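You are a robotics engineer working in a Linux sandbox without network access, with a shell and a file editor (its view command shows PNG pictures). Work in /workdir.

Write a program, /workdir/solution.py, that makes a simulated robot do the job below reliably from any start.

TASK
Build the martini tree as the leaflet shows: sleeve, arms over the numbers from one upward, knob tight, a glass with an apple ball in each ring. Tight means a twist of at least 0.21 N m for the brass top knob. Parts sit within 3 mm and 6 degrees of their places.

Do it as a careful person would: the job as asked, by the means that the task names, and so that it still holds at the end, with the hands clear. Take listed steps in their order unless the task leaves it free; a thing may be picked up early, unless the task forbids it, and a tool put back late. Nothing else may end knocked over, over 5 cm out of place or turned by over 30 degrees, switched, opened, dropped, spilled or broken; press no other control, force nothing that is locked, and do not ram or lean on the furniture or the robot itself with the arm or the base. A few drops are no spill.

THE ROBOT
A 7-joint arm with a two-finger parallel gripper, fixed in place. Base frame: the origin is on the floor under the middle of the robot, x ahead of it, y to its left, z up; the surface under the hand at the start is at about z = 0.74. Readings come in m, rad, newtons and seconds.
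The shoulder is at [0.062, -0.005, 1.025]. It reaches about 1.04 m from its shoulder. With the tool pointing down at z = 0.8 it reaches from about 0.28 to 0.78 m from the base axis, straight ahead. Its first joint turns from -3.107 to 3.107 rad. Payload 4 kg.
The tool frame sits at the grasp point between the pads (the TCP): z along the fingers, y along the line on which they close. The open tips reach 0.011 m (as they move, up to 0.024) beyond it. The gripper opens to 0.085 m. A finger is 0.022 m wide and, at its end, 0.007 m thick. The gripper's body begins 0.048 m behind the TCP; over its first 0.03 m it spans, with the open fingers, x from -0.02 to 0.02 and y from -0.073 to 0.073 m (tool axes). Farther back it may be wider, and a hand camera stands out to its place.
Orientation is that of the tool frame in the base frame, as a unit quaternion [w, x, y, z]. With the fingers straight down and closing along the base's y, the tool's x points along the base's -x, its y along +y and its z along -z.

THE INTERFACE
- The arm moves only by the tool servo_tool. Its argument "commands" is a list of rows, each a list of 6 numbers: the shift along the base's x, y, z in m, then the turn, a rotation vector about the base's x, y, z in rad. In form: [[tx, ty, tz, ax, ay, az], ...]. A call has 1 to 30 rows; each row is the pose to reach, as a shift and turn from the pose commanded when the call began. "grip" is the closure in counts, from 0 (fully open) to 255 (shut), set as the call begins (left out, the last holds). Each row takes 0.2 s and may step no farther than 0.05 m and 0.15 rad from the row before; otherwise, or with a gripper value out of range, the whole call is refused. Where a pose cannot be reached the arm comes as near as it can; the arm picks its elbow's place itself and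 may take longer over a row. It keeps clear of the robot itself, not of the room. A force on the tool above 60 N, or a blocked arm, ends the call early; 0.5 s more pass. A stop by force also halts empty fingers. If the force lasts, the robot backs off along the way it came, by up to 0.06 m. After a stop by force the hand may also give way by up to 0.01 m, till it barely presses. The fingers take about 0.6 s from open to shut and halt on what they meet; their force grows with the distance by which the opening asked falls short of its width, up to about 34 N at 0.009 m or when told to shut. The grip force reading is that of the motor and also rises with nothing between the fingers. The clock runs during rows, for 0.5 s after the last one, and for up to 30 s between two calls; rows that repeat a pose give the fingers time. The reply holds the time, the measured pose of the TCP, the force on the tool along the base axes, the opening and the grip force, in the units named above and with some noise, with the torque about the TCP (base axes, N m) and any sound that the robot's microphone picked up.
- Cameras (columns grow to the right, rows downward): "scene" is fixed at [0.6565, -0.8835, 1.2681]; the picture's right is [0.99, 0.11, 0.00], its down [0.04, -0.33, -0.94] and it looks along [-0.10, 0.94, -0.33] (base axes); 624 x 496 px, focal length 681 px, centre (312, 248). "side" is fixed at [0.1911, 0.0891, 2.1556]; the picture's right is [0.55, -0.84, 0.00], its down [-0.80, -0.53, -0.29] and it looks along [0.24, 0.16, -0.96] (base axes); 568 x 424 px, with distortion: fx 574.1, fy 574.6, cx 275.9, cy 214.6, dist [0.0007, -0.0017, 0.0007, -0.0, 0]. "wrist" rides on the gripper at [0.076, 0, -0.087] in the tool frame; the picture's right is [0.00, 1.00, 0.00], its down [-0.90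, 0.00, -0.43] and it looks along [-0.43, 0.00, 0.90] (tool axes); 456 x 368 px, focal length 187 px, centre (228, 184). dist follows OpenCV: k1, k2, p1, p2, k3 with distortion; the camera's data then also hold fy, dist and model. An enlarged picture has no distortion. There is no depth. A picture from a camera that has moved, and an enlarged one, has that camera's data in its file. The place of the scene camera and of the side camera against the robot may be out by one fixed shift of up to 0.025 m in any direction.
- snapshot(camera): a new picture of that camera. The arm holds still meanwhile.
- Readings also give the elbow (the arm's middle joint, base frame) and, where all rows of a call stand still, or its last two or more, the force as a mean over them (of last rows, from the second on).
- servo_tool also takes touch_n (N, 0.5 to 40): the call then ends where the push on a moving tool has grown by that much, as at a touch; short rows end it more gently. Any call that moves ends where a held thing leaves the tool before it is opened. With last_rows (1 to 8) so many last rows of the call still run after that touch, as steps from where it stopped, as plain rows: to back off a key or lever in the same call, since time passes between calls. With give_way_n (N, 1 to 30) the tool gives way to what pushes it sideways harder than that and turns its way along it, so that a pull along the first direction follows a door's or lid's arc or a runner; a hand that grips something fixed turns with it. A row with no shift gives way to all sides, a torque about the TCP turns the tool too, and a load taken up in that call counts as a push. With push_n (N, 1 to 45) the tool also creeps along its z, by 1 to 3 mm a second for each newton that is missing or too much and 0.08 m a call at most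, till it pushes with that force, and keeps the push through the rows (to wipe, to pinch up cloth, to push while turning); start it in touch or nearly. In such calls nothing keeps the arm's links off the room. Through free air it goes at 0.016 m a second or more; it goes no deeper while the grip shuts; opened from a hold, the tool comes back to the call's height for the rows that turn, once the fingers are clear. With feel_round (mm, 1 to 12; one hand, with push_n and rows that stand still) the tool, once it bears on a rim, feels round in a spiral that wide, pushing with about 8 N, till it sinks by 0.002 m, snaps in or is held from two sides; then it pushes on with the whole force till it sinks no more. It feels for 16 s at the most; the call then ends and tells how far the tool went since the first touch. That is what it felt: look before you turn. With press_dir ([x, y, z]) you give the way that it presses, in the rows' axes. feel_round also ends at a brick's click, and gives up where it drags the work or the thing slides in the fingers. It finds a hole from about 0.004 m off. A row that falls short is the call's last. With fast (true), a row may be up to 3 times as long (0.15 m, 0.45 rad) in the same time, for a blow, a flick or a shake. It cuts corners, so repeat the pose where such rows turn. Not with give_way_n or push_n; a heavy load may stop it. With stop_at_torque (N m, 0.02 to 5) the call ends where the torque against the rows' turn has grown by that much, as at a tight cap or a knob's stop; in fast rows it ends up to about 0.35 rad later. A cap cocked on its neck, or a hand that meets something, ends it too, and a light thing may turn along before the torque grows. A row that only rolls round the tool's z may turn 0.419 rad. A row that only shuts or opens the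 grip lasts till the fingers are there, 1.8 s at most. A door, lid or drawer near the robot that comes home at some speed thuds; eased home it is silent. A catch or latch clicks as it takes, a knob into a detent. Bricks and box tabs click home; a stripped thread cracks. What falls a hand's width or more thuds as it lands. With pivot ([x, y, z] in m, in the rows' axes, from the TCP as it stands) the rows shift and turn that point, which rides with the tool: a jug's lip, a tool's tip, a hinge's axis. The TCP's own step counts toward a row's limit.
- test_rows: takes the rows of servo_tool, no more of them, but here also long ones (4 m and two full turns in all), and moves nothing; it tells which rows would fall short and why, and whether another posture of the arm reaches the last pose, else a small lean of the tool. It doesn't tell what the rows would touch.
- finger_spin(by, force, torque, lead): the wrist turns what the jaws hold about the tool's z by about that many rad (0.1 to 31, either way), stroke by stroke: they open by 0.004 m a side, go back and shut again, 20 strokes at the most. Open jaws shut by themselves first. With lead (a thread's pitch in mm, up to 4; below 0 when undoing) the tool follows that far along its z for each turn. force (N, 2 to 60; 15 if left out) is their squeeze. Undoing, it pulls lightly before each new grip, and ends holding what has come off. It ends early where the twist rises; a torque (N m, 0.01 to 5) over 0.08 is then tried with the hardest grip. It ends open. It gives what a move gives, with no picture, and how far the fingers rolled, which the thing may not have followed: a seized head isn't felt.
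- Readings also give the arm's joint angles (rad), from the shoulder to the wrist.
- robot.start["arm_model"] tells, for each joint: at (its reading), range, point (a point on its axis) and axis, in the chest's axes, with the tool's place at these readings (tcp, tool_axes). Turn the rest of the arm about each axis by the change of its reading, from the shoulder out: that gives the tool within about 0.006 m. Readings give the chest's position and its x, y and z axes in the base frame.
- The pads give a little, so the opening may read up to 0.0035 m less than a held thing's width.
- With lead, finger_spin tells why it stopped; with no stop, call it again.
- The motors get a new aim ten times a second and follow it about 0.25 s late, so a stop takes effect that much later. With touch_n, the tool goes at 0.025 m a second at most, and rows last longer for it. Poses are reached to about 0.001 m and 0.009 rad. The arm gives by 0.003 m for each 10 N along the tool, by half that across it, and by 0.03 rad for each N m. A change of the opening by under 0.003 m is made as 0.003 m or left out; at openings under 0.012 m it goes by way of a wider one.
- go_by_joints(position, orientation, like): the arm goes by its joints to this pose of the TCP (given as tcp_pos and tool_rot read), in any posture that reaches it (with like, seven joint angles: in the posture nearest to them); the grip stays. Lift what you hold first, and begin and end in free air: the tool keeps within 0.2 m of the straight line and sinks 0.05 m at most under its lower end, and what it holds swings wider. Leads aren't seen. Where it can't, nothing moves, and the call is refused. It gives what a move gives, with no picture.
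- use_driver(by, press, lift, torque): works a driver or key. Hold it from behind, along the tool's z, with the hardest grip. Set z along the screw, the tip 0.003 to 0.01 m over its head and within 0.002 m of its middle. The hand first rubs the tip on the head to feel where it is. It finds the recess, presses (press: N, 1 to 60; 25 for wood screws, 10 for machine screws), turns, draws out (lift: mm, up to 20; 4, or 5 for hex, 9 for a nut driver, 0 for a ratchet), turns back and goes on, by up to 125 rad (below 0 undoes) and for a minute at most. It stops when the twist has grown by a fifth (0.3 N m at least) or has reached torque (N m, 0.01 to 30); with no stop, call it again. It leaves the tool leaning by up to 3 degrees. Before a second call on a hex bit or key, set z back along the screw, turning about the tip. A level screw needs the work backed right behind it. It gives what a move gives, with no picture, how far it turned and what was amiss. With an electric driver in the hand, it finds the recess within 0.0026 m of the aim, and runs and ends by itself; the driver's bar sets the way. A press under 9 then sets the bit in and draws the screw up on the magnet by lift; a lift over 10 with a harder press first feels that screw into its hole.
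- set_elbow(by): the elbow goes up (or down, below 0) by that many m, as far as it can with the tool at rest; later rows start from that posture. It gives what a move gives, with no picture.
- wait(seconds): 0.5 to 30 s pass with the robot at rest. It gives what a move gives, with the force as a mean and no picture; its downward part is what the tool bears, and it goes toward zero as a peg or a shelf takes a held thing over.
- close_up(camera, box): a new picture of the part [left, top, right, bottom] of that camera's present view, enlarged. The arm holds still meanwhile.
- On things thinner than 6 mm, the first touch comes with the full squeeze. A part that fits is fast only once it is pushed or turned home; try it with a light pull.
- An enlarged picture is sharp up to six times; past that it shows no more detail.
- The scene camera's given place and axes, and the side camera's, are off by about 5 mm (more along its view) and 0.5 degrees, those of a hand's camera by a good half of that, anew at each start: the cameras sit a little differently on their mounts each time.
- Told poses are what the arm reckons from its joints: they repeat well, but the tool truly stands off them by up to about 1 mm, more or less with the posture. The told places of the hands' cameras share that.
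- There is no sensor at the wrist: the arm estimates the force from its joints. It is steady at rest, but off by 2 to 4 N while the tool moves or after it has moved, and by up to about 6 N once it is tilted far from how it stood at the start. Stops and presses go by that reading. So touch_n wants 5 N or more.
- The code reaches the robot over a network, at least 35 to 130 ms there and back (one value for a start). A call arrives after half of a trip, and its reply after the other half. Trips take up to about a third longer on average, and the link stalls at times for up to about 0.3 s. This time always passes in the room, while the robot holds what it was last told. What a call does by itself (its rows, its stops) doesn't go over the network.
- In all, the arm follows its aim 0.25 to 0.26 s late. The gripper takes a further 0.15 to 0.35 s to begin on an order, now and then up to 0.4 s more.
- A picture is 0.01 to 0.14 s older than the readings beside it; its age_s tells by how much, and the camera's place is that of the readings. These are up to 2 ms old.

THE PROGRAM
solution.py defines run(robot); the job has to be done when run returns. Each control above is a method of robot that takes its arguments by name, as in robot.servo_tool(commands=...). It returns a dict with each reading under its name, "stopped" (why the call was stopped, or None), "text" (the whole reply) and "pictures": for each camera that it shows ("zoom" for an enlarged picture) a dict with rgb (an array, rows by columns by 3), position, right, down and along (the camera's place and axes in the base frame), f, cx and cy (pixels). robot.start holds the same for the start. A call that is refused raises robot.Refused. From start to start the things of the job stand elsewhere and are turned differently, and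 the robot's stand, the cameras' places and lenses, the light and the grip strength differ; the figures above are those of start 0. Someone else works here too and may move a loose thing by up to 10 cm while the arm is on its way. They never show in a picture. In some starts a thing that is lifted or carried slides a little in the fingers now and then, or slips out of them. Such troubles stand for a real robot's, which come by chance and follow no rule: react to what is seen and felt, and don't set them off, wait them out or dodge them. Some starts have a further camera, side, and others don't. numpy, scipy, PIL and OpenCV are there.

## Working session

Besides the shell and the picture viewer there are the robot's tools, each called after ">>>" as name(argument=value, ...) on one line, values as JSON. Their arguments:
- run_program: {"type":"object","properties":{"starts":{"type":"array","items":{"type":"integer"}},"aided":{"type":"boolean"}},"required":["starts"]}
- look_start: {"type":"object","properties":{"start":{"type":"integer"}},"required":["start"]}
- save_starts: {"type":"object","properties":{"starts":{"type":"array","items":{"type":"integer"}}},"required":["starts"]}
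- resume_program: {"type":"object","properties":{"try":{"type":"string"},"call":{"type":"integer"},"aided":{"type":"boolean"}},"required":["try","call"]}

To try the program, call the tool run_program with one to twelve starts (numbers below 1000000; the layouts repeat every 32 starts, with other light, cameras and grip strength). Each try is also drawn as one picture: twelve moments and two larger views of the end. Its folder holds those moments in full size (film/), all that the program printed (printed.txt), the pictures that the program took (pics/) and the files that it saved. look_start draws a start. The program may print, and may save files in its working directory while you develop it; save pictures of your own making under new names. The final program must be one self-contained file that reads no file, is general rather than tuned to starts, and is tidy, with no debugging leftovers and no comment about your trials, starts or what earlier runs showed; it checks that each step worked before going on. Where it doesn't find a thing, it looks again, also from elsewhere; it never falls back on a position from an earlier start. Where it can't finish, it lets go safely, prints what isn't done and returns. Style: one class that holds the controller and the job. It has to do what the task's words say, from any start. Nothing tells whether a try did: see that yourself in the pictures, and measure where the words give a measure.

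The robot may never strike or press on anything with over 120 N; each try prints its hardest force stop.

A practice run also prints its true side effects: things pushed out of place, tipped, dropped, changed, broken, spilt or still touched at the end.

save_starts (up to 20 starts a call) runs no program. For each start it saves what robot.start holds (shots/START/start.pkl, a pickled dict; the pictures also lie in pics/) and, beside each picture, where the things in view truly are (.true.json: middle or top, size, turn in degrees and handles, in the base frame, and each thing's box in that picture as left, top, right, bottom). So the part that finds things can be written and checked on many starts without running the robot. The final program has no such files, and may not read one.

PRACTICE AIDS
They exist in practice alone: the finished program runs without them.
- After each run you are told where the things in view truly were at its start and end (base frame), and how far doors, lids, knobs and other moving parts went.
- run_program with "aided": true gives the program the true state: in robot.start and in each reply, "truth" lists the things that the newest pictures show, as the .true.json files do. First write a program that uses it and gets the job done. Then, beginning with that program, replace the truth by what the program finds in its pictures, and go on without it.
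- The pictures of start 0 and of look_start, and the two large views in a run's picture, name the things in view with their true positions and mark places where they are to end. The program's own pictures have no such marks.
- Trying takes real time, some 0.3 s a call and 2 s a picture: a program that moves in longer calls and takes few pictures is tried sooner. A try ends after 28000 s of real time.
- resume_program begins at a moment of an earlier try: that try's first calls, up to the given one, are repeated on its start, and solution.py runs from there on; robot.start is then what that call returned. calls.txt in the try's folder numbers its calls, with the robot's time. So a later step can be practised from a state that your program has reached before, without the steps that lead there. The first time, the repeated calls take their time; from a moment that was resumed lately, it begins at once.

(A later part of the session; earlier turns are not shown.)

View /workdir/dev/t.png

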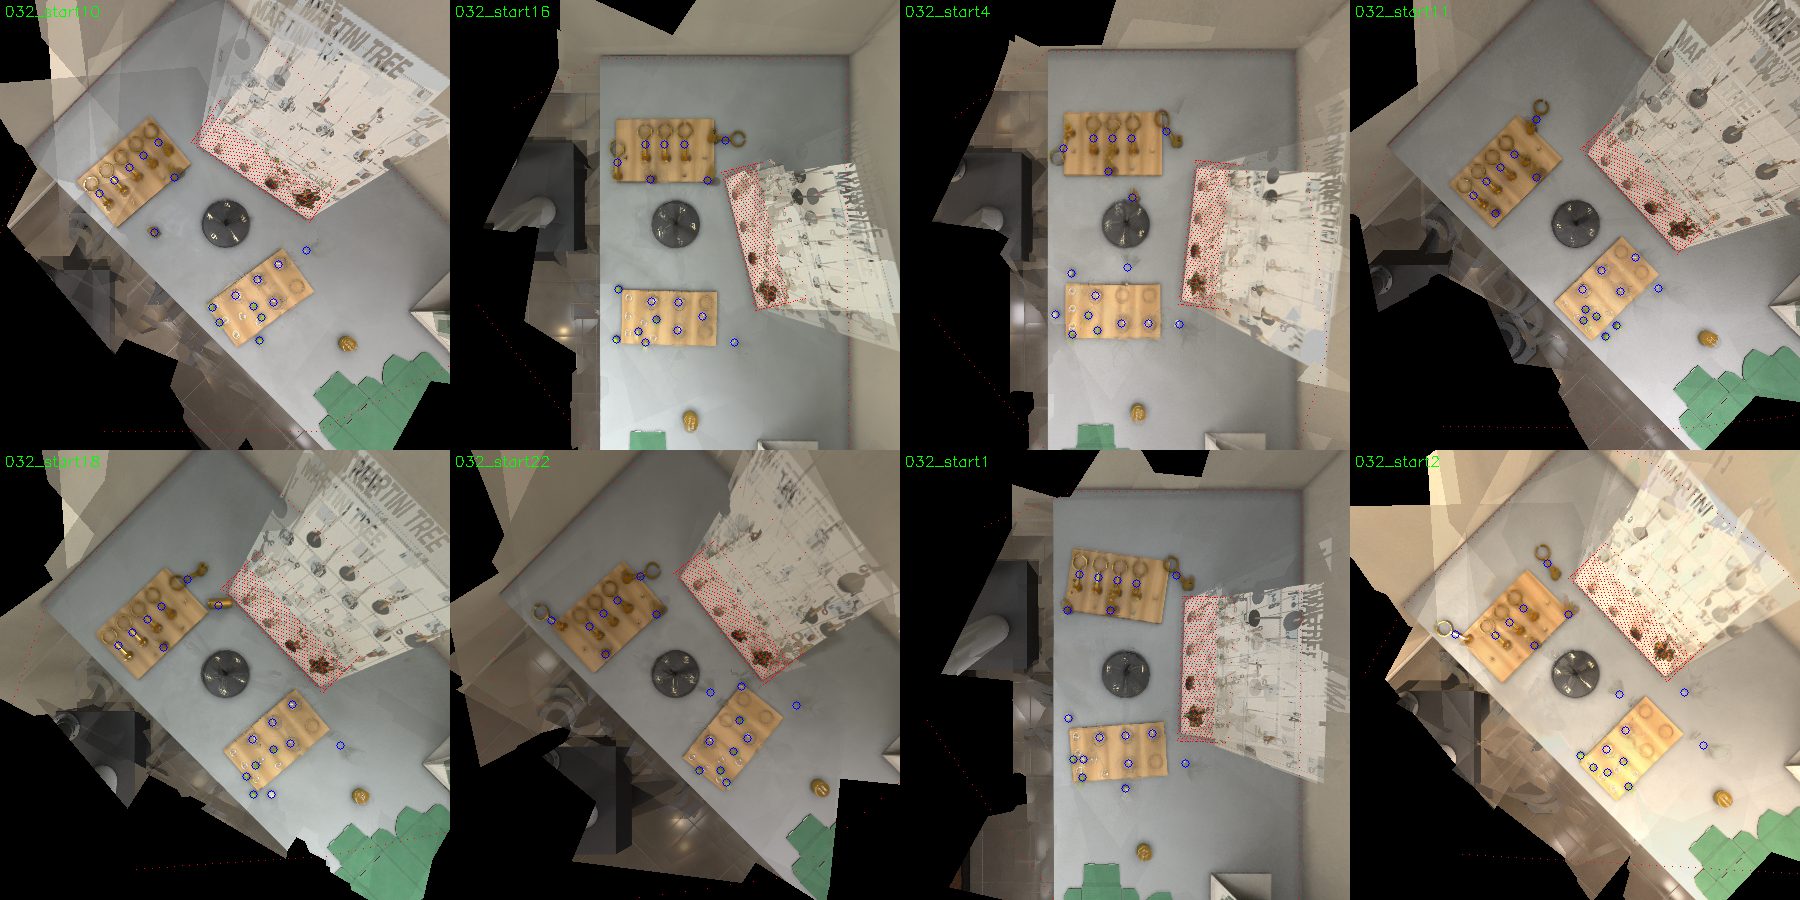

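```bash
cd /workdir && cat dev/p3_grip.py dev/p4_move.py
```

```text
# ------------------------------------------------------------------------------------------- grips

# Where a part may be held: height on its axis, width there, depth behind the fingertips, and cost.
HOLDS = {"sleeve": [(0.052, 0.028, 0.009, 0), (0.052, 0.028, 0.0045, 0.3), (0.035, 0.028, 0.0045, 0.8)],
         "arm": [(0.0235, 0.028, 0.009, 0), (0.0235, 0.028, 0.0045, 1), (0.012, 0.028, 0.0045, 2)],
         "knob": [(0.022, 0.030, 0.009, 0), (0.022, 0.030, 0.004, 0.3), (0.006, 0.024, 0.004, 1.5)],
         "glass": [(RIM, 0.056, 0.008, 0), (0.026, 0.006, 0.0045, 4)],
         "ball": [(0, 0.022, 0.0035, 0), (0, 0.022, 0.002, 1)]}
END_HOLDS = {"sleeve": [(0.035, 0.070, 0.0045, 3)], "arm": [(0.014, 0.028, 0.0045, 3)], "knob": [(0.0175, 0.035, 0.0045, 3)]}
# The cost of leaning the tool from that axis by so many degrees; above zero the camera comes towards the axis.
LEANS = {"sleeve": {-72: 2.5, -48: 1.5, -36: 1.5, 0: 2.5, 36: 1.2, 48: 0.6, 60: 0, 72: 1, 84: 2.5},
         "arm": {-60: 2.5, -36: 1.5, -24: 1.5, 0: 0.6, 36: 0, 48: 0.1, 60: 0.6, 72: 2.5},
         "knob": {-72: 2, -48: 1, 0: 0, 48: 0.5, 72: 2},
         "glass": {-60: 2.5, 0: 0, 24: 0.2, 48: 0.6, 60: 1.2, 84: 2.5},
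         "ball": {-48: 2.4, 0: 0, 48: 2}}
SQUEEZE = {"sleeve": OPEN, "arm": OPEN, "knob": OPEN, "glass": 0.0075, "ball": 0.004}  # asked for, under the width
SLACK = {"sleeve": 0.011, "arm": 0.011, "knob": 0.011, "glass": 0.012, "ball": 0.008}  # to come to a part or leave it
LIFT = 0.08  # how far the hand comes straight to a part, and takes it off
AROUND = turn("z", np.arange(24) * 15 * DEG)
PLAY = turn("z", np.array([0, -2.5, 2.5]) * DEG)  # how an arm may stand on the rod
END_FOR_END = pose(SLEEVE * UP) @ turn("x", np.pi)


def holds(thing, leans):
    """The tool poses in a thing's frame at which it can be gripped from above, with widths and costs."""
    ways = [(hold, turn("x", np.array([90, -90]) * DEG)) for hold in END_HOLDS.get(thing.kind, [])]
    upward = thing.pose[2]
    ways += [(hold, turn("z", np.arctan2(upward[1], upward[0])) @ AROUND) for hold in HOLDS[thing.kind]]
    rows = []
    for ((height, width, depth, cost), closings), lean in product(ways, leans):
        tools = pose(height * UP) @ closings @ turn("y", lean * DEG) @ POINT_DOWN
        if thing.kind == "sleeve":
            tools = np.concatenate([tools, END_FOR_END @ tools])
        rising, sideways, downward = (upward @ tools)[:, :3].T
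        by_the_corner = 0.007 * rising[:, None] * (depth < 0.005) * (1, 0, 0)  # keeps a leaning pad off the table
        tools = tools @ pose(by_the_corner + (depth - fingertip(width)) * UP)
        costs = cost + np.interp(lean, *zip(*LEANS[thing.kind].items())) + 4 * abs(sideways)
        rows += [(tools[i], width, costs[i]) for i in np.flatnonzero((abs(sideways) < 0.6) & (downward < -0.2))]
    return rows


def in_hand(kind, grip):
    """The pose of a part in the tool frame; a ball has no turn of its own and takes that of the hand."""
    return pose(grip[:3, 3], POINT_DOWN[:3, :3]) if kind == "ball" else grip


def suits(goal, seats, grip):
    """For each seat, whether a grip has the fingers close on a level line there and lean no more than the goal allows."""
    tools = seats @ inv(grip)
    from_below = grip[2, 2] > -0.1
    return (abs(tools[:, 2, 1]) < 0.25) & (tools[:, 2, 2] < -np.cos(goal.lean)) & (from_below or goal.ways is not ON_ITS_RING)


def lifted(frames, height):
    return pose(height * UP) @ frames


def ways_off(tool):
    """Directions in which to come to a part and lift it, with costs: as steep as the fingers allow, or along them."""
    closing, along = tool[:3, 1], tool[:3, 2]
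    return [(unit(UP - closing * closing[2]), 0)] + [(-along, 2)] * bool(along[2] > -0.9)


def between(path, step=0.016):
    """Poses at short steps along a path that does not turn."""
    return np.concatenate([np.linspace(start, end, 2 + int(norm(end - start) / step)) for start, end in zip(path, path[1:])])


class MartiniTreeBuilder:
    """The controller and the job."""

    def __init__(self, robot):
        self.robot = robot
        self.tool_error = np.eye(4)  # where the fingers are in the told tool frame
        self.lag = np.zeros(6)       # how far the tool stands off the pose that was commanded
        self.read(robot.start)
        self.lens = robot.start["pictures"]["wrist"]
        self.eye_in_hand = inv(self.tool) @ self.told_camera(self.lens)  # the hand camera in the tool frame
        self.mount_error = np.eye(4)  # its true pose in its told frame
        self.base = None
        self.numbers = None  # angles of the numbers one to five in the base's frame
        self.disc = None     # the base in the scene camera's picture; None while its place is in doubt
        self.loose = []      # the parts that lie about
        self.mounted = []    # the parts on the tree, each with its seat in the base's frame
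        self.held = None     # the part in the hand, with its grip: its pose in the tool frame
        self.in_doubt = True  # whether parts may lie elsewhere than thought
        self.reviewed = False  # whether the tree has been looked over since it was last worked on
        self.tight = False   # whether the knob has been felt to be tight
        self.setbacks = 0    # how often things went wrong since the last part was mounted
        self.mendings = 0    # how often a part on the tree was taken hold of again
        self.way_out = None  # a free tool pose that a straight move leads back to
        self.boards, self.table, self.grey, self.bare = [], None, None, None
        self.fixtures = np.zeros((0, 3))
        self.random = np.random.default_rng(0)

    # ------------------------------------------------------------------------------------- moving

    def read(self, reply):
        """Takes over the readings of a reply and tells why the call was stopped, if it was."""
        self.reply = reply
        self.tool = pose(reply["tcp_pos"], Rotation.from_quat(np.roll(reply["tool_rot"], -1)).as_matrix()) @ self.tool_error
        self.joints = np.array(reply["joint angles"])
        self.opening = reply["gripper_width"]
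        return reply["stopped"]

    def slide(self, target, step=0.02, touch=None):
        """Moves the tool straight to a pose, or to a touch of so many newtons; tells why it was stopped, if it was."""
        change = difference(self.tool, target) - self.lag
        count = int(np.clip(np.ceil(max(norm(change[:3]) / step, norm(change[3:]) / 0.08)), 1, 29))
        shares = np.r_[np.arange(1, count + 1) / count, 1]
        stopped = self.read(self.robot.servo_tool(commands=np.outer(shares, change).tolist(),
                                                  **{"touch_n": touch} if touch else {}))
        miss = difference(self.tool, target)
        self.lag = 0.7 * miss * (not stopped and norm(miss[:3]) < 0.002 and norm(miss[3:]) < 0.02)
        return stopped

    def move(self, target, **options):
        """Moves the tool straight to a pose where nothing should be in its way."""
        if self.slide(target, **options):
            raise Mishap(self.reply["stopped"])

    def set_opening(self, width):
        counts = int(np.clip(round((0.0851 - width) / 0.000333), 0, 255))
        self.read(self.robot.servo_tool(commands=[[0.0] * 6], grip=counts))

    def holding(self):
        """Whether the fingers still press on the held part."""
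        return self.reply["grip_force"] > 2 and self.opening > 0.6 * self.held.width

    def tree(self):
        """The base and all that is on it."""
        for thing in self.mounted:
            thing.pose = self.base.pose @ thing.seat
        return [self.base] + self.mounted if self.base else []

    def obstacles(self, things=None, points=None):
        """A search tree over these things, or all that stand about, and these points, or the room's."""
        things = self.tree() + self.loose if things is None else things
        return search_tree(b"".join(thing.pose.tobytes() for thing in things), tuple(thing.kind for thing in things),
                           np.asarray(self.fixtures if points is None else points).tobytes())

    def round_the_rod(self):
        """A search tree over the space in which the rod may stand if someone has just moved the base."""
        points = np.vstack([grid((0, 0), 0.1, 0.025, height) for height in np.linspace(0, ROD_TOP, 8)]).reshape(-1, 3)
        return self.obstacles([], carry(self.base.pose, points[norm(points[:, :2], axis=1) < 0.1]))

    def ground(self, points):
        """Height of the table, the board or the base's disc under points."""
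        heights = np.full(len(points), TABLE)
        for board in self.boards:
            heights[(abs(carry(inv(board.pose), points)[:, :2]) < board.half).all(1)] = TABLE + BOARD
        heights[norm(points[:, :2] - self.base.pose[:2, 3], axis=1) < 0.075] = TABLE + DISC
        return heights

    def headroom(self, tools, opening):
        """How far the hand keeps above the table, and above the boards with their rings and pegs."""
        points = (hand_corners(opening) @ np.swapaxes(np.array(tools)[:, :3], 1, 2)).reshape(-1, 3)
        if self.table is None or self.disc is None:
            return points[:, 2].min() - TABLE - 0.3  # anything may stand anywhere
        ground = self.ground(points)
        return (points[:, 2] - ground - 0.0025 * (ground > TABLE)).min()

    @staticmethod
    def clearance(tools, opening, obstacles, enough=0.03):
        """The least distance from the hand to the obstacles."""
        corners = hand_corners(opening)[:, :3]
        low, high, least = corners.min(0) - enough, corners.max(0) + enough, enough
        for tool in tools:
            points = carry(inv(tool), obstacles.data[obstacles.query_ball_point(carry(tool, -0.16 * UP), 0.25)])
            points = points[((points > low) & (points < high)).all(1)]
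            least = min(least, hand_distance(points, opening).min(initial=enough))
            if least <= 0:
                break
        return least

    @staticmethod
    def elbow_room(joints, obstacles):
        """How far the middle line of the forearm keeps from the surroundings, as far as that matters."""
        elbow, wrist, _ = forward(joints)
        points = np.linspace(elbow, wrist, 6).reshape(-1, 3)
        return min(points[:, 2].min() - TABLE, obstacles.query(points, distance_upper_bound=0.1)[0].min())

    def hop(self, joints, tool, splits=3):
        """Goes by the joints to a posture and its tool pose, in shorter stages where the robot refuses."""
        orientation = np.roll(Rotation.from_matrix(tool[:3, :3]).as_quat(), 1)
        try:
            reply = self.robot.go_by_joints(position=tool[:3, 3].tolist(), orientation=orientation.tolist(),
                                            like=joints.tolist())
        except self.robot.Refused as refusal:
            if not splits:
                if mast_distance(joints) > mast_distance(self.joints):  # from close by the mast only the servo leads away
                    self.slide(tool, touch=10)
                raise NoWay("the robot refused a route") from refusal
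            halfway = (self.joints + joints) / 2
            self.hop(halfway, forward(halfway)[2], splits - 1)
            self.hop(joints, tool, splits - 1)
        else:
            if self.read(reply):
                raise Mishap(reply["stopped"])

    def travel(self, tool, joints):
        """Takes the arm to a tool pose and posture by joint moves that keep clear of everything."""
        self.way_out = None
        route = next(self.free_routes(self.joints, joints, self.obstacles()), None)
        if route is None:
            raise NoWay("found no free route")
        for stop in route[1:-1]:
            self.hop(stop, forward(stop)[2])
        self.watch_base()
        self.hop(joints, tool @ inv(self.tool_error))
        self.read(self.robot.wait(seconds=0.5))
        self.lag = np.zeros(6)

    def free_routes(self, start, goal, obstacles):
        """Those routes on which the arm, the hand and its load touch nothing."""
        def room(tool):
            least = min(self.clearance([tool], self.opening, obstacles), 0.6 * self.headroom([tool], self.opening))
            if self.held:
                load = carry(tool @ self.held.grip, cloud(self.held.kind)[::3])
                least = min(least, obstacles.query(load, distance_upper_bound=0.03)[0].min(),
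                            0.6 * (load[:, 2] - self.ground(load)).min())
            return least

        ends = forward([start, goal])[2]
        margins = [min(room(end) * 0.8, room(end) - 0.002) for end in ends]
        from_mast = min(0.062, mast_distance([start, goal]).min() - 0.005)
        from_things = min(FOREARM, self.elbow_room([start, goal], obstacles) - 0.005)

        def free(first, second, growth, most, berth):
            q = np.linspace(first, second, 3 + int((abs(second - first) @ [8, 8, 6, 6, 4, 4, 2]) * 4))
            tools = forward(q)[2]
            places = tools[:, :3, 3]
            off_line = norm(places - np.linspace(places[0], places[-1], len(q)), axis=1).max()
            if off_line > 0.17 or places[:, 2].min() < min(places[[0, -1], 2]) - 0.04:
                return False
            passing = norm(places[:, None, :2] - ends[:, :2, 3], axis=2).min(1) > 0.04
            if berth and self.base and self.clearance(tools[passing], self.opening, self.round_the_rod()) < 0.02:
                return False
            needed = np.min([margin + growth * norm(places - end[:3, 3], axis=1)
                             for margin, end in zip(margins, ends)], 0).clip(None, most)
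            return (mast_distance(q).min() > from_mast and self.elbow_room(q, obstacles) > from_things
                    and all(room(tools[i]) >= needed[i] for i in np.argsort(places[:, 2])))

        for strictness, tries in (((0.2, 0.028, True), 0), ((0.2, 0.028, False), 0), ((0.05, 0.016, False), 20),
                                  ((0.02, 0.008, False), 60)):
            for route in self.routes(start, goal, tries):
                if all(free(*leg, *strictness) for leg in zip(route, route[1:])):
                    yield route

    def routes(self, start, goal, tries):
        """Lists of postures from start to goal, the simple and low ones first, and at last some random tries."""
        def raised(q, height):
            wrist = forward(q)[1] + height * UP - SHOULDER_AT
            wrist *= min(1, 0.71 / norm(wrist))
            tool = shifted(forward(q)[2], wrist + SHOULDER_AT - forward(q)[1])
            options = inverse(tool).clip(0.1 - JOINT_LIMITS, JOINT_LIMITS - 0.1)
            return options[abs(options - q).sum(1).argmin()]

        yield [start, goal]
        for height in (0.0, 0.06, 0.12, 0.2, 0.3):
            yield [start, raised((start + goal) / 2, height), goal]
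            if height:
                first, last = raised(start, height), raised(goal, height)
                yield [start, first, goal]
                yield [start, last, goal]
                yield [start, first, last, goal]
                yield [start, first, raised((first + last) / 2, 0.03), last, goal]
        for _ in range(tries):
            first, last = (raised(q, self.random.uniform(0.03, 0.3)) for q in (start, goal))
            between = np.linspace(first, last, 4)[1:3] + self.random.normal(0, 0.2, (2, 7))
            yield [start, first, *(raised(q, 0.05) for q in between), last, goal]
```

```bash
cd /workdir && cat dev/p5_look.py dev/p6_plan.py
```

```text
    # ------------------------------------------------------------------------------------ looking

    @staticmethod
    def told_camera(picture):
        axes = np.column_stack([picture["right"], picture["down"], picture["along"]])
        return pose(picture["position"], Rotation.from_matrix(axes).as_matrix())

    def make_view(self, picture):
        image = picture["rgb"].astype(np.float32)
        told = self.told_camera(picture)
        edges, noise = edge_field(image)
        return Record(image=image, edges=edges, noise=noise, planes=None, told=told, camera=told @ self.mount_error,
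                      focal=picture["f"], centre=np.array([picture["cx"], picture["cy"]]) - 0.5,
                      tool=self.tool, opening=self.opening)

    def enlarge(self, box):
        return self.robot.close_up(camera="wrist", box=[int(round(edge)) for edge in box])["pictures"]["zoom"]

    def pixel_shares(self, camera, points):
        """Where points lie in the picture of the hand camera at this pose, as shares of its width and height."""
        size = np.array(self.lens["rgb"].shape[1::-1])
        return project(Record(camera=camera, focal=self.lens["f"], centre=size / 2), points) / size

    def close_up(self, points, border=0.01):
        """An enlarged view that holds these points and a border round them."""
        camera, size = self.tool @ self.eye_in_hand, np.array(self.lens["rgb"].shape[1::-1])
        shares = self.pixel_shares(camera, points).clip(0, 1)
        border = border * self.lens["f"] / size / norm(points - camera[:3, 3], axis=1).min()
        extent = np.clip((np.ptp(shares, axis=0) + 2 * border).max(), 1 / 6, 1)
        corner = ((shares.min(0) + shares.max(0) - extent) / 2).clip(0, 1 - extent)
        return self.make_view(self.enlarge(np.r_[corner * size, (corner + extent) * size]))

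    def panorama(self, zoom=3):
        """One large view, put together from enlarged pictures of all that the fingers leave free."""
        height, width = self.lens["rgb"].shape[:2]
        rows = int(np.ceil(0.6 * zoom))
        image = np.zeros((rows * height - zoom, zoom * width, 3), np.float32)
        whole = {"f": zoom * self.lens["f"], "cx": zoom * self.lens["cx"], "cy": zoom * self.lens["cy"]}
        for column, row in product(range(zoom), range(rows)):
            tile = self.enlarge(np.array([column, row, column + 1, row + 1]) * [width, height, width, height] / zoom)
            scale = whole["f"] / tile["f"]
            warp = np.array([[scale, 0, whole["cx"] - 0.5 - scale * (tile["cx"] - 0.5)],
                             [0, scale, whole["cy"] - 0.5 - scale * (tile["cy"] - 0.5)]])
            part = cv2.warpAffine(tile["rgb"], warp, image.shape[1::-1], flags=cv2.INTER_CUBIC,
                                  borderMode=cv2.BORDER_REPLICATE).astype(np.float32)
            top, left = row * height, column * width
            if column or row:  # each picture has its own exposure
                seam = np.s_[top:top + height, left - 1] if column else np.s_[top - 1, :width]
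                part *= np.median((image[seam] + 1) / (part[seam] + 1))
            image[top:top + height, left:left + width] = part[top:top + height, left:left + width]
        return self.make_view({**tile, **whole, "rgb": image})

    def go_to_see(self, point, offset, wanted):
        """Aims the camera at a point from about this offset, so that most of the wanted points are in view."""
        inward = unit((SHOULDER_AT - point) * (1, 1, 0))
        tools, costs = [], []
        pulls = (-0.45, -0.3, -0.15, 0, 0.15, 0.3, 0.5, 0.75, 1)
        for pull, scale, roll in product(pulls, (0.85, 1, 1.2, 1.5), np.arange(12) * 30 * DEG):
            eye = point + scale * norm(offset) * unit(unit(offset) + pull * inward)
            ray = unit(point - eye)
            right = unit(np.cross(np.cross(ray, heading(roll)), ray))
            camera = pose(eye, np.column_stack([right, np.cross(ray, right), ray])) @ turn("x", -18 * DEG)
            tools.append(camera @ inv(self.eye_in_hand))
            shares = self.pixel_shares(camera, wanted)
            costs.append(4 * abs(pull) + 6 * abs(scale - 1) + 12 * ((shares < 0.03) | (shares > (0.97, 0.62))).any(1).mean())
        joints, effort = postures(np.array(tools)[:, None], self.joints)
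        obstacles = self.obstacles()
        usable = (i for i in np.argsort(effort + costs) if np.isfinite(effort[i])
                  and self.clearance([tools[i]], self.opening, obstacles) > 0.025
                  and self.headroom([tools[i]], self.opening) > 0.03
                  and self.elbow_room(joints[i], obstacles) > FOREARM)
        for i in islice(usable, 6):
            with suppress(NoWay):
                self.travel(tools[i], joints[i, 0])
                return
        raise NoWay("found no place to look from")

    def all_but(self, thing):
        """The things that may hide this one."""
        in_the_hand = [Record(kind=self.held.kind, pose=self.tool @ self.held.grip)] if self.held else []
        return without(self.tree() + self.loose, thing) + in_the_hand * (self.held is not thing)

    def is_gone(self, thing, views, *spreads, **more):
        """Measures a thing that the views should show well; tells whether they show that it is not there."""
        shown = sum(len(visible_outline(view, thing.kind, thing.pose, self.all_but(thing))) for view in views)
        return shown > 25 and not self.measure(thing, views, *spreads, **more) and thing.score < 0.6 * SURE[thing.kind]

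    def measure(self, thing, views, shift=0.002, tilt=0.03, yaw=0.05, reach=0.004, starts=None):
        """Fits a thing to views, near where it is thought to be or near one of the starts; tells whether it is there."""
        spread = np.r_[np.broadcast_to(shift, 3), tilt, tilt, yaw]
        found = best_fit(thing.kind, [thing.pose] if starts is None else starts, views, spread, reach, self.all_but(thing))
        thing.score = found.score
        if thing.score > 0.8 * SURE[thing.kind]:
            thing.pose, thing.seat = found.pose, inv(self.base.pose) @ found.pose
        return thing.score > 0.8 * SURE[thing.kind]

    def find_base(self):
        """Looks for the base from high up."""
        self.slide(lifted(self.tool, max(0, TABLE + 0.38 - self.tool[2, 3])), touch=10 if self.base else None)
        for azimuth in (22, -20, 55, 0, -55, 40):
            with suppress(Mishap):
                outward = heading(azimuth * DEG)
                aim = 0.56 * outward + TABLE * UP
                self.go_to_see(aim, 0.52 * UP - 0.04 * outward, oblong(aim, outward, 0.22, 0.42))
                overview = self.panorama(2)
                self.study_base(dark_disc(overview))
                self.boards = self.boards or find_boards([overview], self.base.pose)
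                self.watch_base(anew=True)
                return
        raise Mishap("did not find the base")

    def from_three_sides(self, centre, points):
        """Views of points from three places high over a centre."""
        views = []
        for angle in (-100, 0, 100):
            side = carry(turn("z", angle * DEG), unit(centre * (-1, -1, 0)))
            self.go_to_see(centre + 0.05 * UP, 0.12 * side + 0.4 * UP, points[::len(points) // 50])
            views.append(self.close_up(points))
        return views

    def study_base(self, frame):
        """Measures the base and reads its numbers."""
        views = self.from_three_sides(frame[:3, 3], carry(frame, cloud("base")))
        frame, _, score = calibrate(frame, views)
        frame = turned_to_marks(frame, views)
        numbers, likeness = read_numbers(frame, views)
        self.log(f"BASE score {score:.2f} numbers {likeness:.2f} {numbers / DEG}")  # DEBUG
        if min(score / SURE["base"], likeness / 0.6) < (0.6 if self.mounted else 1):
            raise Mishap("that is not the base")
        self.base, self.numbers = Record(kind="base", pose=frame @ turn("z", numbers[0])), numbers - numbers[0]

    def watch_base(self, anew=False):
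        """Makes sure by the scene camera, unless the arm is in its way, that the base has not been moved."""
        if not (anew or self.disc):
            return
        picture = self.robot.snapshot(camera="scene")["pictures"]["scene"]
        light = cv2.GaussianBlur(picture["rgb"].mean(2, dtype=np.float32), (0, 0), 1.5)
        eye = Record(camera=self.told_camera(picture), focal=picture["f"], centre=(picture["cx"], picture["cy"]))
        if anew:
            rim = project(eye, carry(self.base.pose, circle(0.075, DISC / 2)[:, :3]))
            size = np.ptp(rim, axis=0).astype(int)
            darkest = cv2.minMaxLoc(cv2.getRectSubPix(cv2.blur(light, size), (51, 51), rim.mean(0)))[2]
            centre = rim.mean(0) + darkest - 25
            self.disc = Record(centre=centre, size=size + 16, patch=cv2.getRectSubPix(light, size + 16, centre))
        window = cv2.getRectSubPix(light, self.disc.size + (160, 100), self.disc.centre)
        likeness = cv2.matchTemplate(window, self.disc.patch, cv2.TM_CCOEFF_NORMED)
        elbow, wrist, tool = forward(self.joints)
        arm = project(eye, np.vstack([np.linspace(elbow, wrist, 8), np.linspace(wrist, tool[:3, 3], 8)]))
        hidden = (abs(arm - self.disc.centre) < self.disc.size / 2 + 0.4 * self.disc.size[0]).all(1).any()
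        self.log(f"WATCH here {likeness[49:52, 78:83].max():.2f} best {likeness.max():.2f} {np.array(cv2.minMaxLoc(likeness)[3]) - (80, 50)} {'hidden' * int(hidden)}")  # DEBUG
        if not hidden and likeness.max() > max(0.68, likeness[49:52, 78:83].max() + 0.08):
            self.disc = None
            raise Mishap("the base has been moved")

    def survey(self):
        """Takes stock of the parts on the tree and those that lie about; looks a second time if some are missing."""
        found, of_the_tree = [], [] if self.table is None else self.review_tree()
        for breadth, strictness in ((1, 1), (1.1, 0.8)):
            if any(self.missing(kind, found) for kind in KIT):
                views = self.look_over_table(breadth)
                if self.table is None:
                    self.get_bearings(views)
                self.loose = found = self.take_stock(views + of_the_tree, found, strictness)
        self.in_doubt = False

    def missing(self, kind, found):
        return KIT[kind] - sum(thing.kind == kind for thing in self.mounted + found + [self.held] if thing)

    def look_over_table(self, breadth):
        """Views from several places of the table round the base and the boards; a breadth over one takes in more."""
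        if len(self.boards) == 2:
            first, second = (board.pose[:3, 3] - BOARD * UP for board in self.boards)
            centre, outward = (first + second) / 2, unit(np.cross(first - second, UP))
        else:
            centre, outward = self.base.pose[:3, 3], unit(self.base.pose[:3, 3] * (1, 1, 0))
        outward *= np.sign(outward @ centre)
        along = np.cross(UP, outward)
        along *= np.sign(along @ (self.tool[:3, 3] - centre) + 1e-6)
        wanted, views = oblong(centre, outward, 0.26 * breadth, 0.52 * breadth), []
        for aside, back in ((0.33, 0.2), (0, 0.2), (-0.33, 0.2), (-0.38, 0.03), (-0.15, 0.03), (0.15, 0.03), (0.38, 0.03)):
            with suppress(NoWay):
                aim = centre + self.random.normal((breadth * aside, 0.02), 0.02) @ (along, outward)
                self.go_to_see(aim, 0.46 * UP - back * outward, wanted[abs((wanted - aim) @ along) < 0.35])
                views.append(self.panorama())
        for aside in (0.13, 0, -0.13) if self.table is None else ():  # for what stands at the back
            with suppress(NoWay):
                aim = centre + 0.28 * outward + 0.1 * UP
                wanted = np.vstack([oblong(aim + height * UP, outward, 0.06, 0.35) for height in (-0.1, 0.18)])
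                self.go_to_see(aim, 0.38 * UP - 0.42 * outward + aside * along, wanted)
                views.append(self.panorama(2))
        if len(views) < 3:
            raise Mishap("saw too little of the table")
        return views

    def get_bearings(self, views):
        """Finds the true places of the camera and of the fingers on the hand, and the fixed things in the room."""
        frame, self.mount_error, _ = calibrate(self.base.pose, views)
        self.base.pose = turned_to_marks(frame, views)
        fingers = [self.close_up(carry(self.tool, pad[:, :3]), 0.009) for pad in np.split(pad_edges(self.opening), 2)]
        self.tool_error = pose(finger_offset(fingers))
        self.read(self.reply)
        self.eye_in_hand = inv(self.tool) @ fingers[0].camera
        self.log(f'CALIBRATED {difference(np.eye(4), self.mount_error) * 1000} fingers {self.tool_error[:3, 3] * 1000} base {self.base.pose[:3, 3] * 1000}')  # DEBUG
        self.grey, self.boards = table_grey(views, self.base.pose), find_boards(views, self.base.pose)
        self.table = find_table(views, self.base.pose, self.boards)
        self.fixtures = np.vstack(find_leaflets(views, self.random) + [fence(self.table)])
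        self.bare = bare_table(views, self.base.pose, self.table, self.grey)

    def take_stock(self, views, found, strictness):
        """The parts found so far, and those of the missing ones that the views show."""
        spots = grid(self.base.pose[:3, 3], 0.62, 0.0027).reshape(-1, 3)
        spots = spots[within(self.table, spots, -0.02) & (norm(spots[:, :2], axis=1) < 1.0)]
        spots = spots[cKDTree(self.fixtures[:, :2]).query(spots[:, :2], distance_upper_bound=0.007)[0] > 0.007]
        spots = spots[busy(views, spots + 0.02 * UP)]
        spots[:, 2] = self.ground(spots)
        for ways, kind in product((USUAL, UNUSUAL), KIT):
            if self.missing(kind, found) and kind in ways:
                found = found + search(kind, self.missing(kind, found), views, spots, self.tree() + found, self.grey,
                                       ways, strictness)
        for arm in [thing for thing in found if thing.kind == "arm" and thing.score < 0.8]:  # it may be upside down
            near = spots[norm(spots - middle(arm), axis=1) < 0.03]
            rivals = search("arm", 1, views, near, self.tree() + without(found, arm), self.grey, UNUSUAL, strictness)
            found = without(found, arm) + [max([arm] + rivals, key=lambda thing: thing.score)]
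        return found

    # ----------------------------------------------------------------------------------- planning

    def undone(self):
        done = [(thing.kind, thing.number) for thing in self.mounted]
        return [step for step in STEPS if step not in done]

    def part_on_tree(self, kind, number):
        return next(thing for thing in self.mounted if thing.kind == kind and thing.number == number)

    def seats(self, kind, number):
        """The poses in the base's frame, all equally good, in which a part may be let go on the tree."""
        if kind == "sleeve":
            return np.array([pose(DISC * UP) @ turn("z", angle) @ end for angle in self.numbers for end in (np.eye(4), END_FOR_END)])
        if kind == "arm":
            return pose((DISC + SLEEVE + number * HUB) * UP) @ turn("z", self.numbers[[number]])
        if kind == "knob":
            return pose(ROD_TOP * UP) @ AROUND
        if kind == "glass":
            return pose(carry(self.part_on_tree("arm", number).seat, (RING_AT, 0, RING_TOP)) - GLASS_WAIST * UP) @ AROUND
        mouth = carry(self.part_on_tree("glass", number).seat, RIM * UP)
        return np.array([pose(mouth + (0.006 + abs(lean) * 0.0003) * UP) @ around @ turn("y", lean * DEG)
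                         for lean in (0, 15, 30, -15, -30) for around in AROUND])

    def goal(self, kind, number):
        """A part's seats on the tree, how far it is lowered into them, and how far the tool may lean there."""
        rise = {"sleeve": ROD_TOP - DISC + 0.02, "arm": ROD_TOP - DISC - SLEEVE - number * HUB + 0.02,
                "knob": 0.03, "glass": GLASS_WAIST + 0.025, "ball": 0.04}[kind]
        hosts = [self.part_on_tree(host, number) for host in {"glass": ["arm"], "ball": ["arm", "glass"]}.get(kind, [])]
        return Record(seats=self.seats(kind, number), rise=rise, aside=0 if hosts else 0.08, hosts=hosts,
                      lean={"knob": 0.1, "arm": 1.7}.get(kind, 1.25), ways=None, then=None)

    def parking(self, kind, then=None, ways=PARKED):
        """Seats on the bare table where a part can be set down for a new grip; they lead on to a goal, if given."""
        reach = norm((cloud(kind) - MIDDLE[kind]), axis=1).max() + 0.015
        spots = self.bare[self.bare[:, 3] > reach, :3]
        spots = spots[norm(spots - self.base.pose[:3, 3], axis=1) > CROWN + reach]
        room = self.obstacles().query(spots + 0.02 * UP, distance_upper_bound=0.2)[0].clip(0, reach + 0.08)
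        merit = room - 0.6 * abs(norm(spots[:, :2], axis=1) - 0.52) + self.random.normal(0, 0.003, len(spots))
        merit[room < reach] = -np.inf
        seats = []
        for _ in range(3):
            if np.isfinite(merit.max(initial=-np.inf)):
                spot = spots[merit.argmax()]
                merit[norm(spots - spot, axis=1) < 0.12] = -np.inf
                seats.extend(inv(self.base.pose) @ pose(spot) @ resting_poses(kind, ways))
        seats = np.reshape(seats, (-1, 1, 4, 4)) @ (AROUND[:1] if kind == "arm" else AROUND)
        return Record(seats=seats.reshape(-1, 4, 4), rise=0.06, aside=0, hosts=[], lean=1.25,
                      ways=ways, then=then, verdicts={})

    def leads_on(self, kind, seat, goal):
        """Whether a part that is parked in this seat, or a little beside it, can be taken on to where it belongs."""
        key = tuple(seat[:3, :3].round(2)[:, 2 * (kind != "arm"):].ravel()), tuple(carry(seat, MIDDLE[kind]).round(2))
        if key not in goal.verdicts:
            parked = self.base.pose @ seat
            places = (shifted(parked, aside * unit(parked[:3, 3] * (1, 1, 0))) for aside in (0.02, -0.02))
            goal.verdicts[key] = all(self.plan_pick(Record(kind=kind, pose=place), goal.then, enough=1) for place in places)
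        return goal.verdicts[key]

    def whim(self, count):
        """Random costs that grow with the setbacks, so that what went wrong is not done the same way again."""
        return self.random.uniform(0, np.clip(self.setbacks - 1, 0, 4), count)

    def tightness(self, thing, width, path, joints, near, far):
        """The cost of a path for how close the hand comes to the things far, that it has no business with."""
        opening = width + SLACK[thing.kind]
        spare = 0.0015 * (thing is not self.held)  # for a grip that turns out otherwise than planned
        if self.headroom(path, width) < 0.0005 + spare or self.elbow_room(joints, far) < FOREARM:
            return np.inf
        tools = between(path)
        tools = tools[np.argsort(tools[:, 2, 3])]
        room = self.clearance(tools, opening, far, 0.02)
        if room < 0.0015 + spare or self.clearance(tools, opening, near, 0.004) < 0.001 + spare:
            return np.inf
        return 4 * (1 - room / 0.02) ** 2

    @staticmethod
    def brushes(kind, frames, obstacles):
        """Whether a part touches the obstacles in any of these poses."""
        points = np.vstack([carry(frame, cloud(kind)) for frame in frames])
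        return obstacles.query(points, distance_upper_bound=0.004)[0].min() < 0.002

    def plan_placing(self, thing, grip, width, goal, joints, limit=np.inf):
        """The cheapest way to take a part, held in this grip, to one of a goal's seats and to let go; or None."""
        indices = np.flatnonzero(suits(goal, goal.seats, grip))
        if not len(indices):
            return None
        seats = goal.seats[indices]
        tools = self.base.pose @ seats @ inv(grip)
        lookout = pose(goal.rise * UP + goal.aside * unit(np.cross(tools[:, :3, 1], UP))) @ tools
        paths = np.stack([lookout, lifted(tools, goal.rise), lifted(tools, goal.rise / 2), tools, tools @ pose(-0.07 * UP)], 1)
        joints, costs = postures(paths, joints)
        costs += 3 * (1 - abs(seats[:, 2, 2])) ** 0.5 + 5 * abs(tools[:, 2, 1]) + self.whim(len(costs))
        near = self.obstacles(goal.hosts, [])
        far = self.obstacles(without(self.tree() + self.loose, thing, *goal.hosts))
        around = far if goal.ways else self.obstacles(without(self.loose, thing))
        best = None
        for i in np.argsort(costs):
            if costs[i] >= limit:
                break
            cost = costs[i] + self.tightness(thing, width, paths[i], joints[i], near, far)
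            if (cost < limit and not self.brushes(thing.kind, lifted(self.base.pose @ seats[i], np.c_[[0, 0.02, 0.05]]), around)
                    and (goal.then is None or self.leads_on(thing.kind, seats[i], goal))):
                best = Record(cost=cost, index=indices[i], seat=seats[i], path=paths[i], joints=joints[i], goal=goal)
                limit = cost - 0.3
        return best

    def plan_pick(self, thing, goal, limit=np.inf, enough=5):
        """The cheapest grip on a part with which it can be taken to a goal; or None."""
        attitudes = goal.seats[np.unique(goal.seats[:, 2, :3].round(2), axis=0, return_index=True)[1]]
        options = [Record(grip=grip, width=width, cost=cost + extra, away=away, tool=thing.pose @ tool)
                   for tool, width, cost in holds(thing, np.arange(-168, 181, 12) if goal.lean > 0.2 else [0])
                   if suits(goal, attitudes, grip := in_hand(thing.kind, inv(tool))).any()
                   for away, extra in ways_off(thing.pose @ tool)]
        if not options:
            return None
        paths = np.array([pose(np.outer((LIFT, LIFT / 2, 0), option.away)) @ option.tool for option in options])
        joints, costs = postures(paths, self.joints)
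        costs += [option.cost for option in options] + self.whim(len(costs))
        near = self.obstacles([thing], [])
        far = self.obstacles(without(self.tree() + self.loose, thing))
        best = None
        for i in np.argsort(costs):
            if costs[i] + 0.6 >= limit or not enough:
                break
            option = options[i]
            cost = costs[i] + self.tightness(thing, option.width, paths[i], joints[i], near, far)
            if cost + 0.6 < limit and (any(part is thing for part in self.mounted) or not self.brushes(
                    thing.kind, pose(np.outer(np.linspace(0.02, LIFT, 7), option.away)) @ thing.pose, far)):
                placing = self.plan_placing(thing, option.grip, option.width, goal, joints[i, 0], limit - cost)
                if placing:
                    best = Record(cost=cost + placing.cost, thing=thing, width=option.width, away=option.away,
                                  path=paths[i], joints=joints[i], placing=placing)
                    limit, enough = best.cost, enough - 1
        return best

    def goals(self, kind):
        """Where a part is to go if it is due; failing that, where it can be set down to be gripped anew."""
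        due, number = self.undone()[0]
        if kind == due:
            seat = self.goal(kind, number)
            halfway = self.parking(kind, seat)
            goals = [seat, halfway, self.parking(kind, halfway)]
            if kind == "arm":
                turning = self.parking(kind, None, ON_ITS_RING)
                goals = [seat, turning, halfway, self.parking(kind, turning)]
            yield from goals
            self.setbacks += 1
        yield self.parking(kind)

    def choose(self):
        """The best plan to pick up a loose part of the kind that is due, or first one that is in the way."""
        due, centre = self.undone()[0][0], self.base.pose[:3, 3]
        wanted = [thing for thing in self.loose if thing.kind == due]
        under_crown = [thing for thing in self.loose if norm((surface(thing) - centre)[:, :2], axis=1).min() < CROWN]
        near = [thing for thing in self.loose if any(0 < norm(middle(thing) - middle(one)) < 0.12 for one in wanted)]
        for things, kind in product((under_crown * (due == "arm"), wanted, near), KIT):
            things = [thing for thing in things if thing.kind == kind]
            for goal in self.goals(kind) if things else ():
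                best = None
                for thing in things:
                    best = self.plan_pick(thing, goal, best.cost if best else np.inf) or best
                if best:
                    return best
        self.in_doubt = True
        raise Mishap(f"found no {due} that can be gripped")
```

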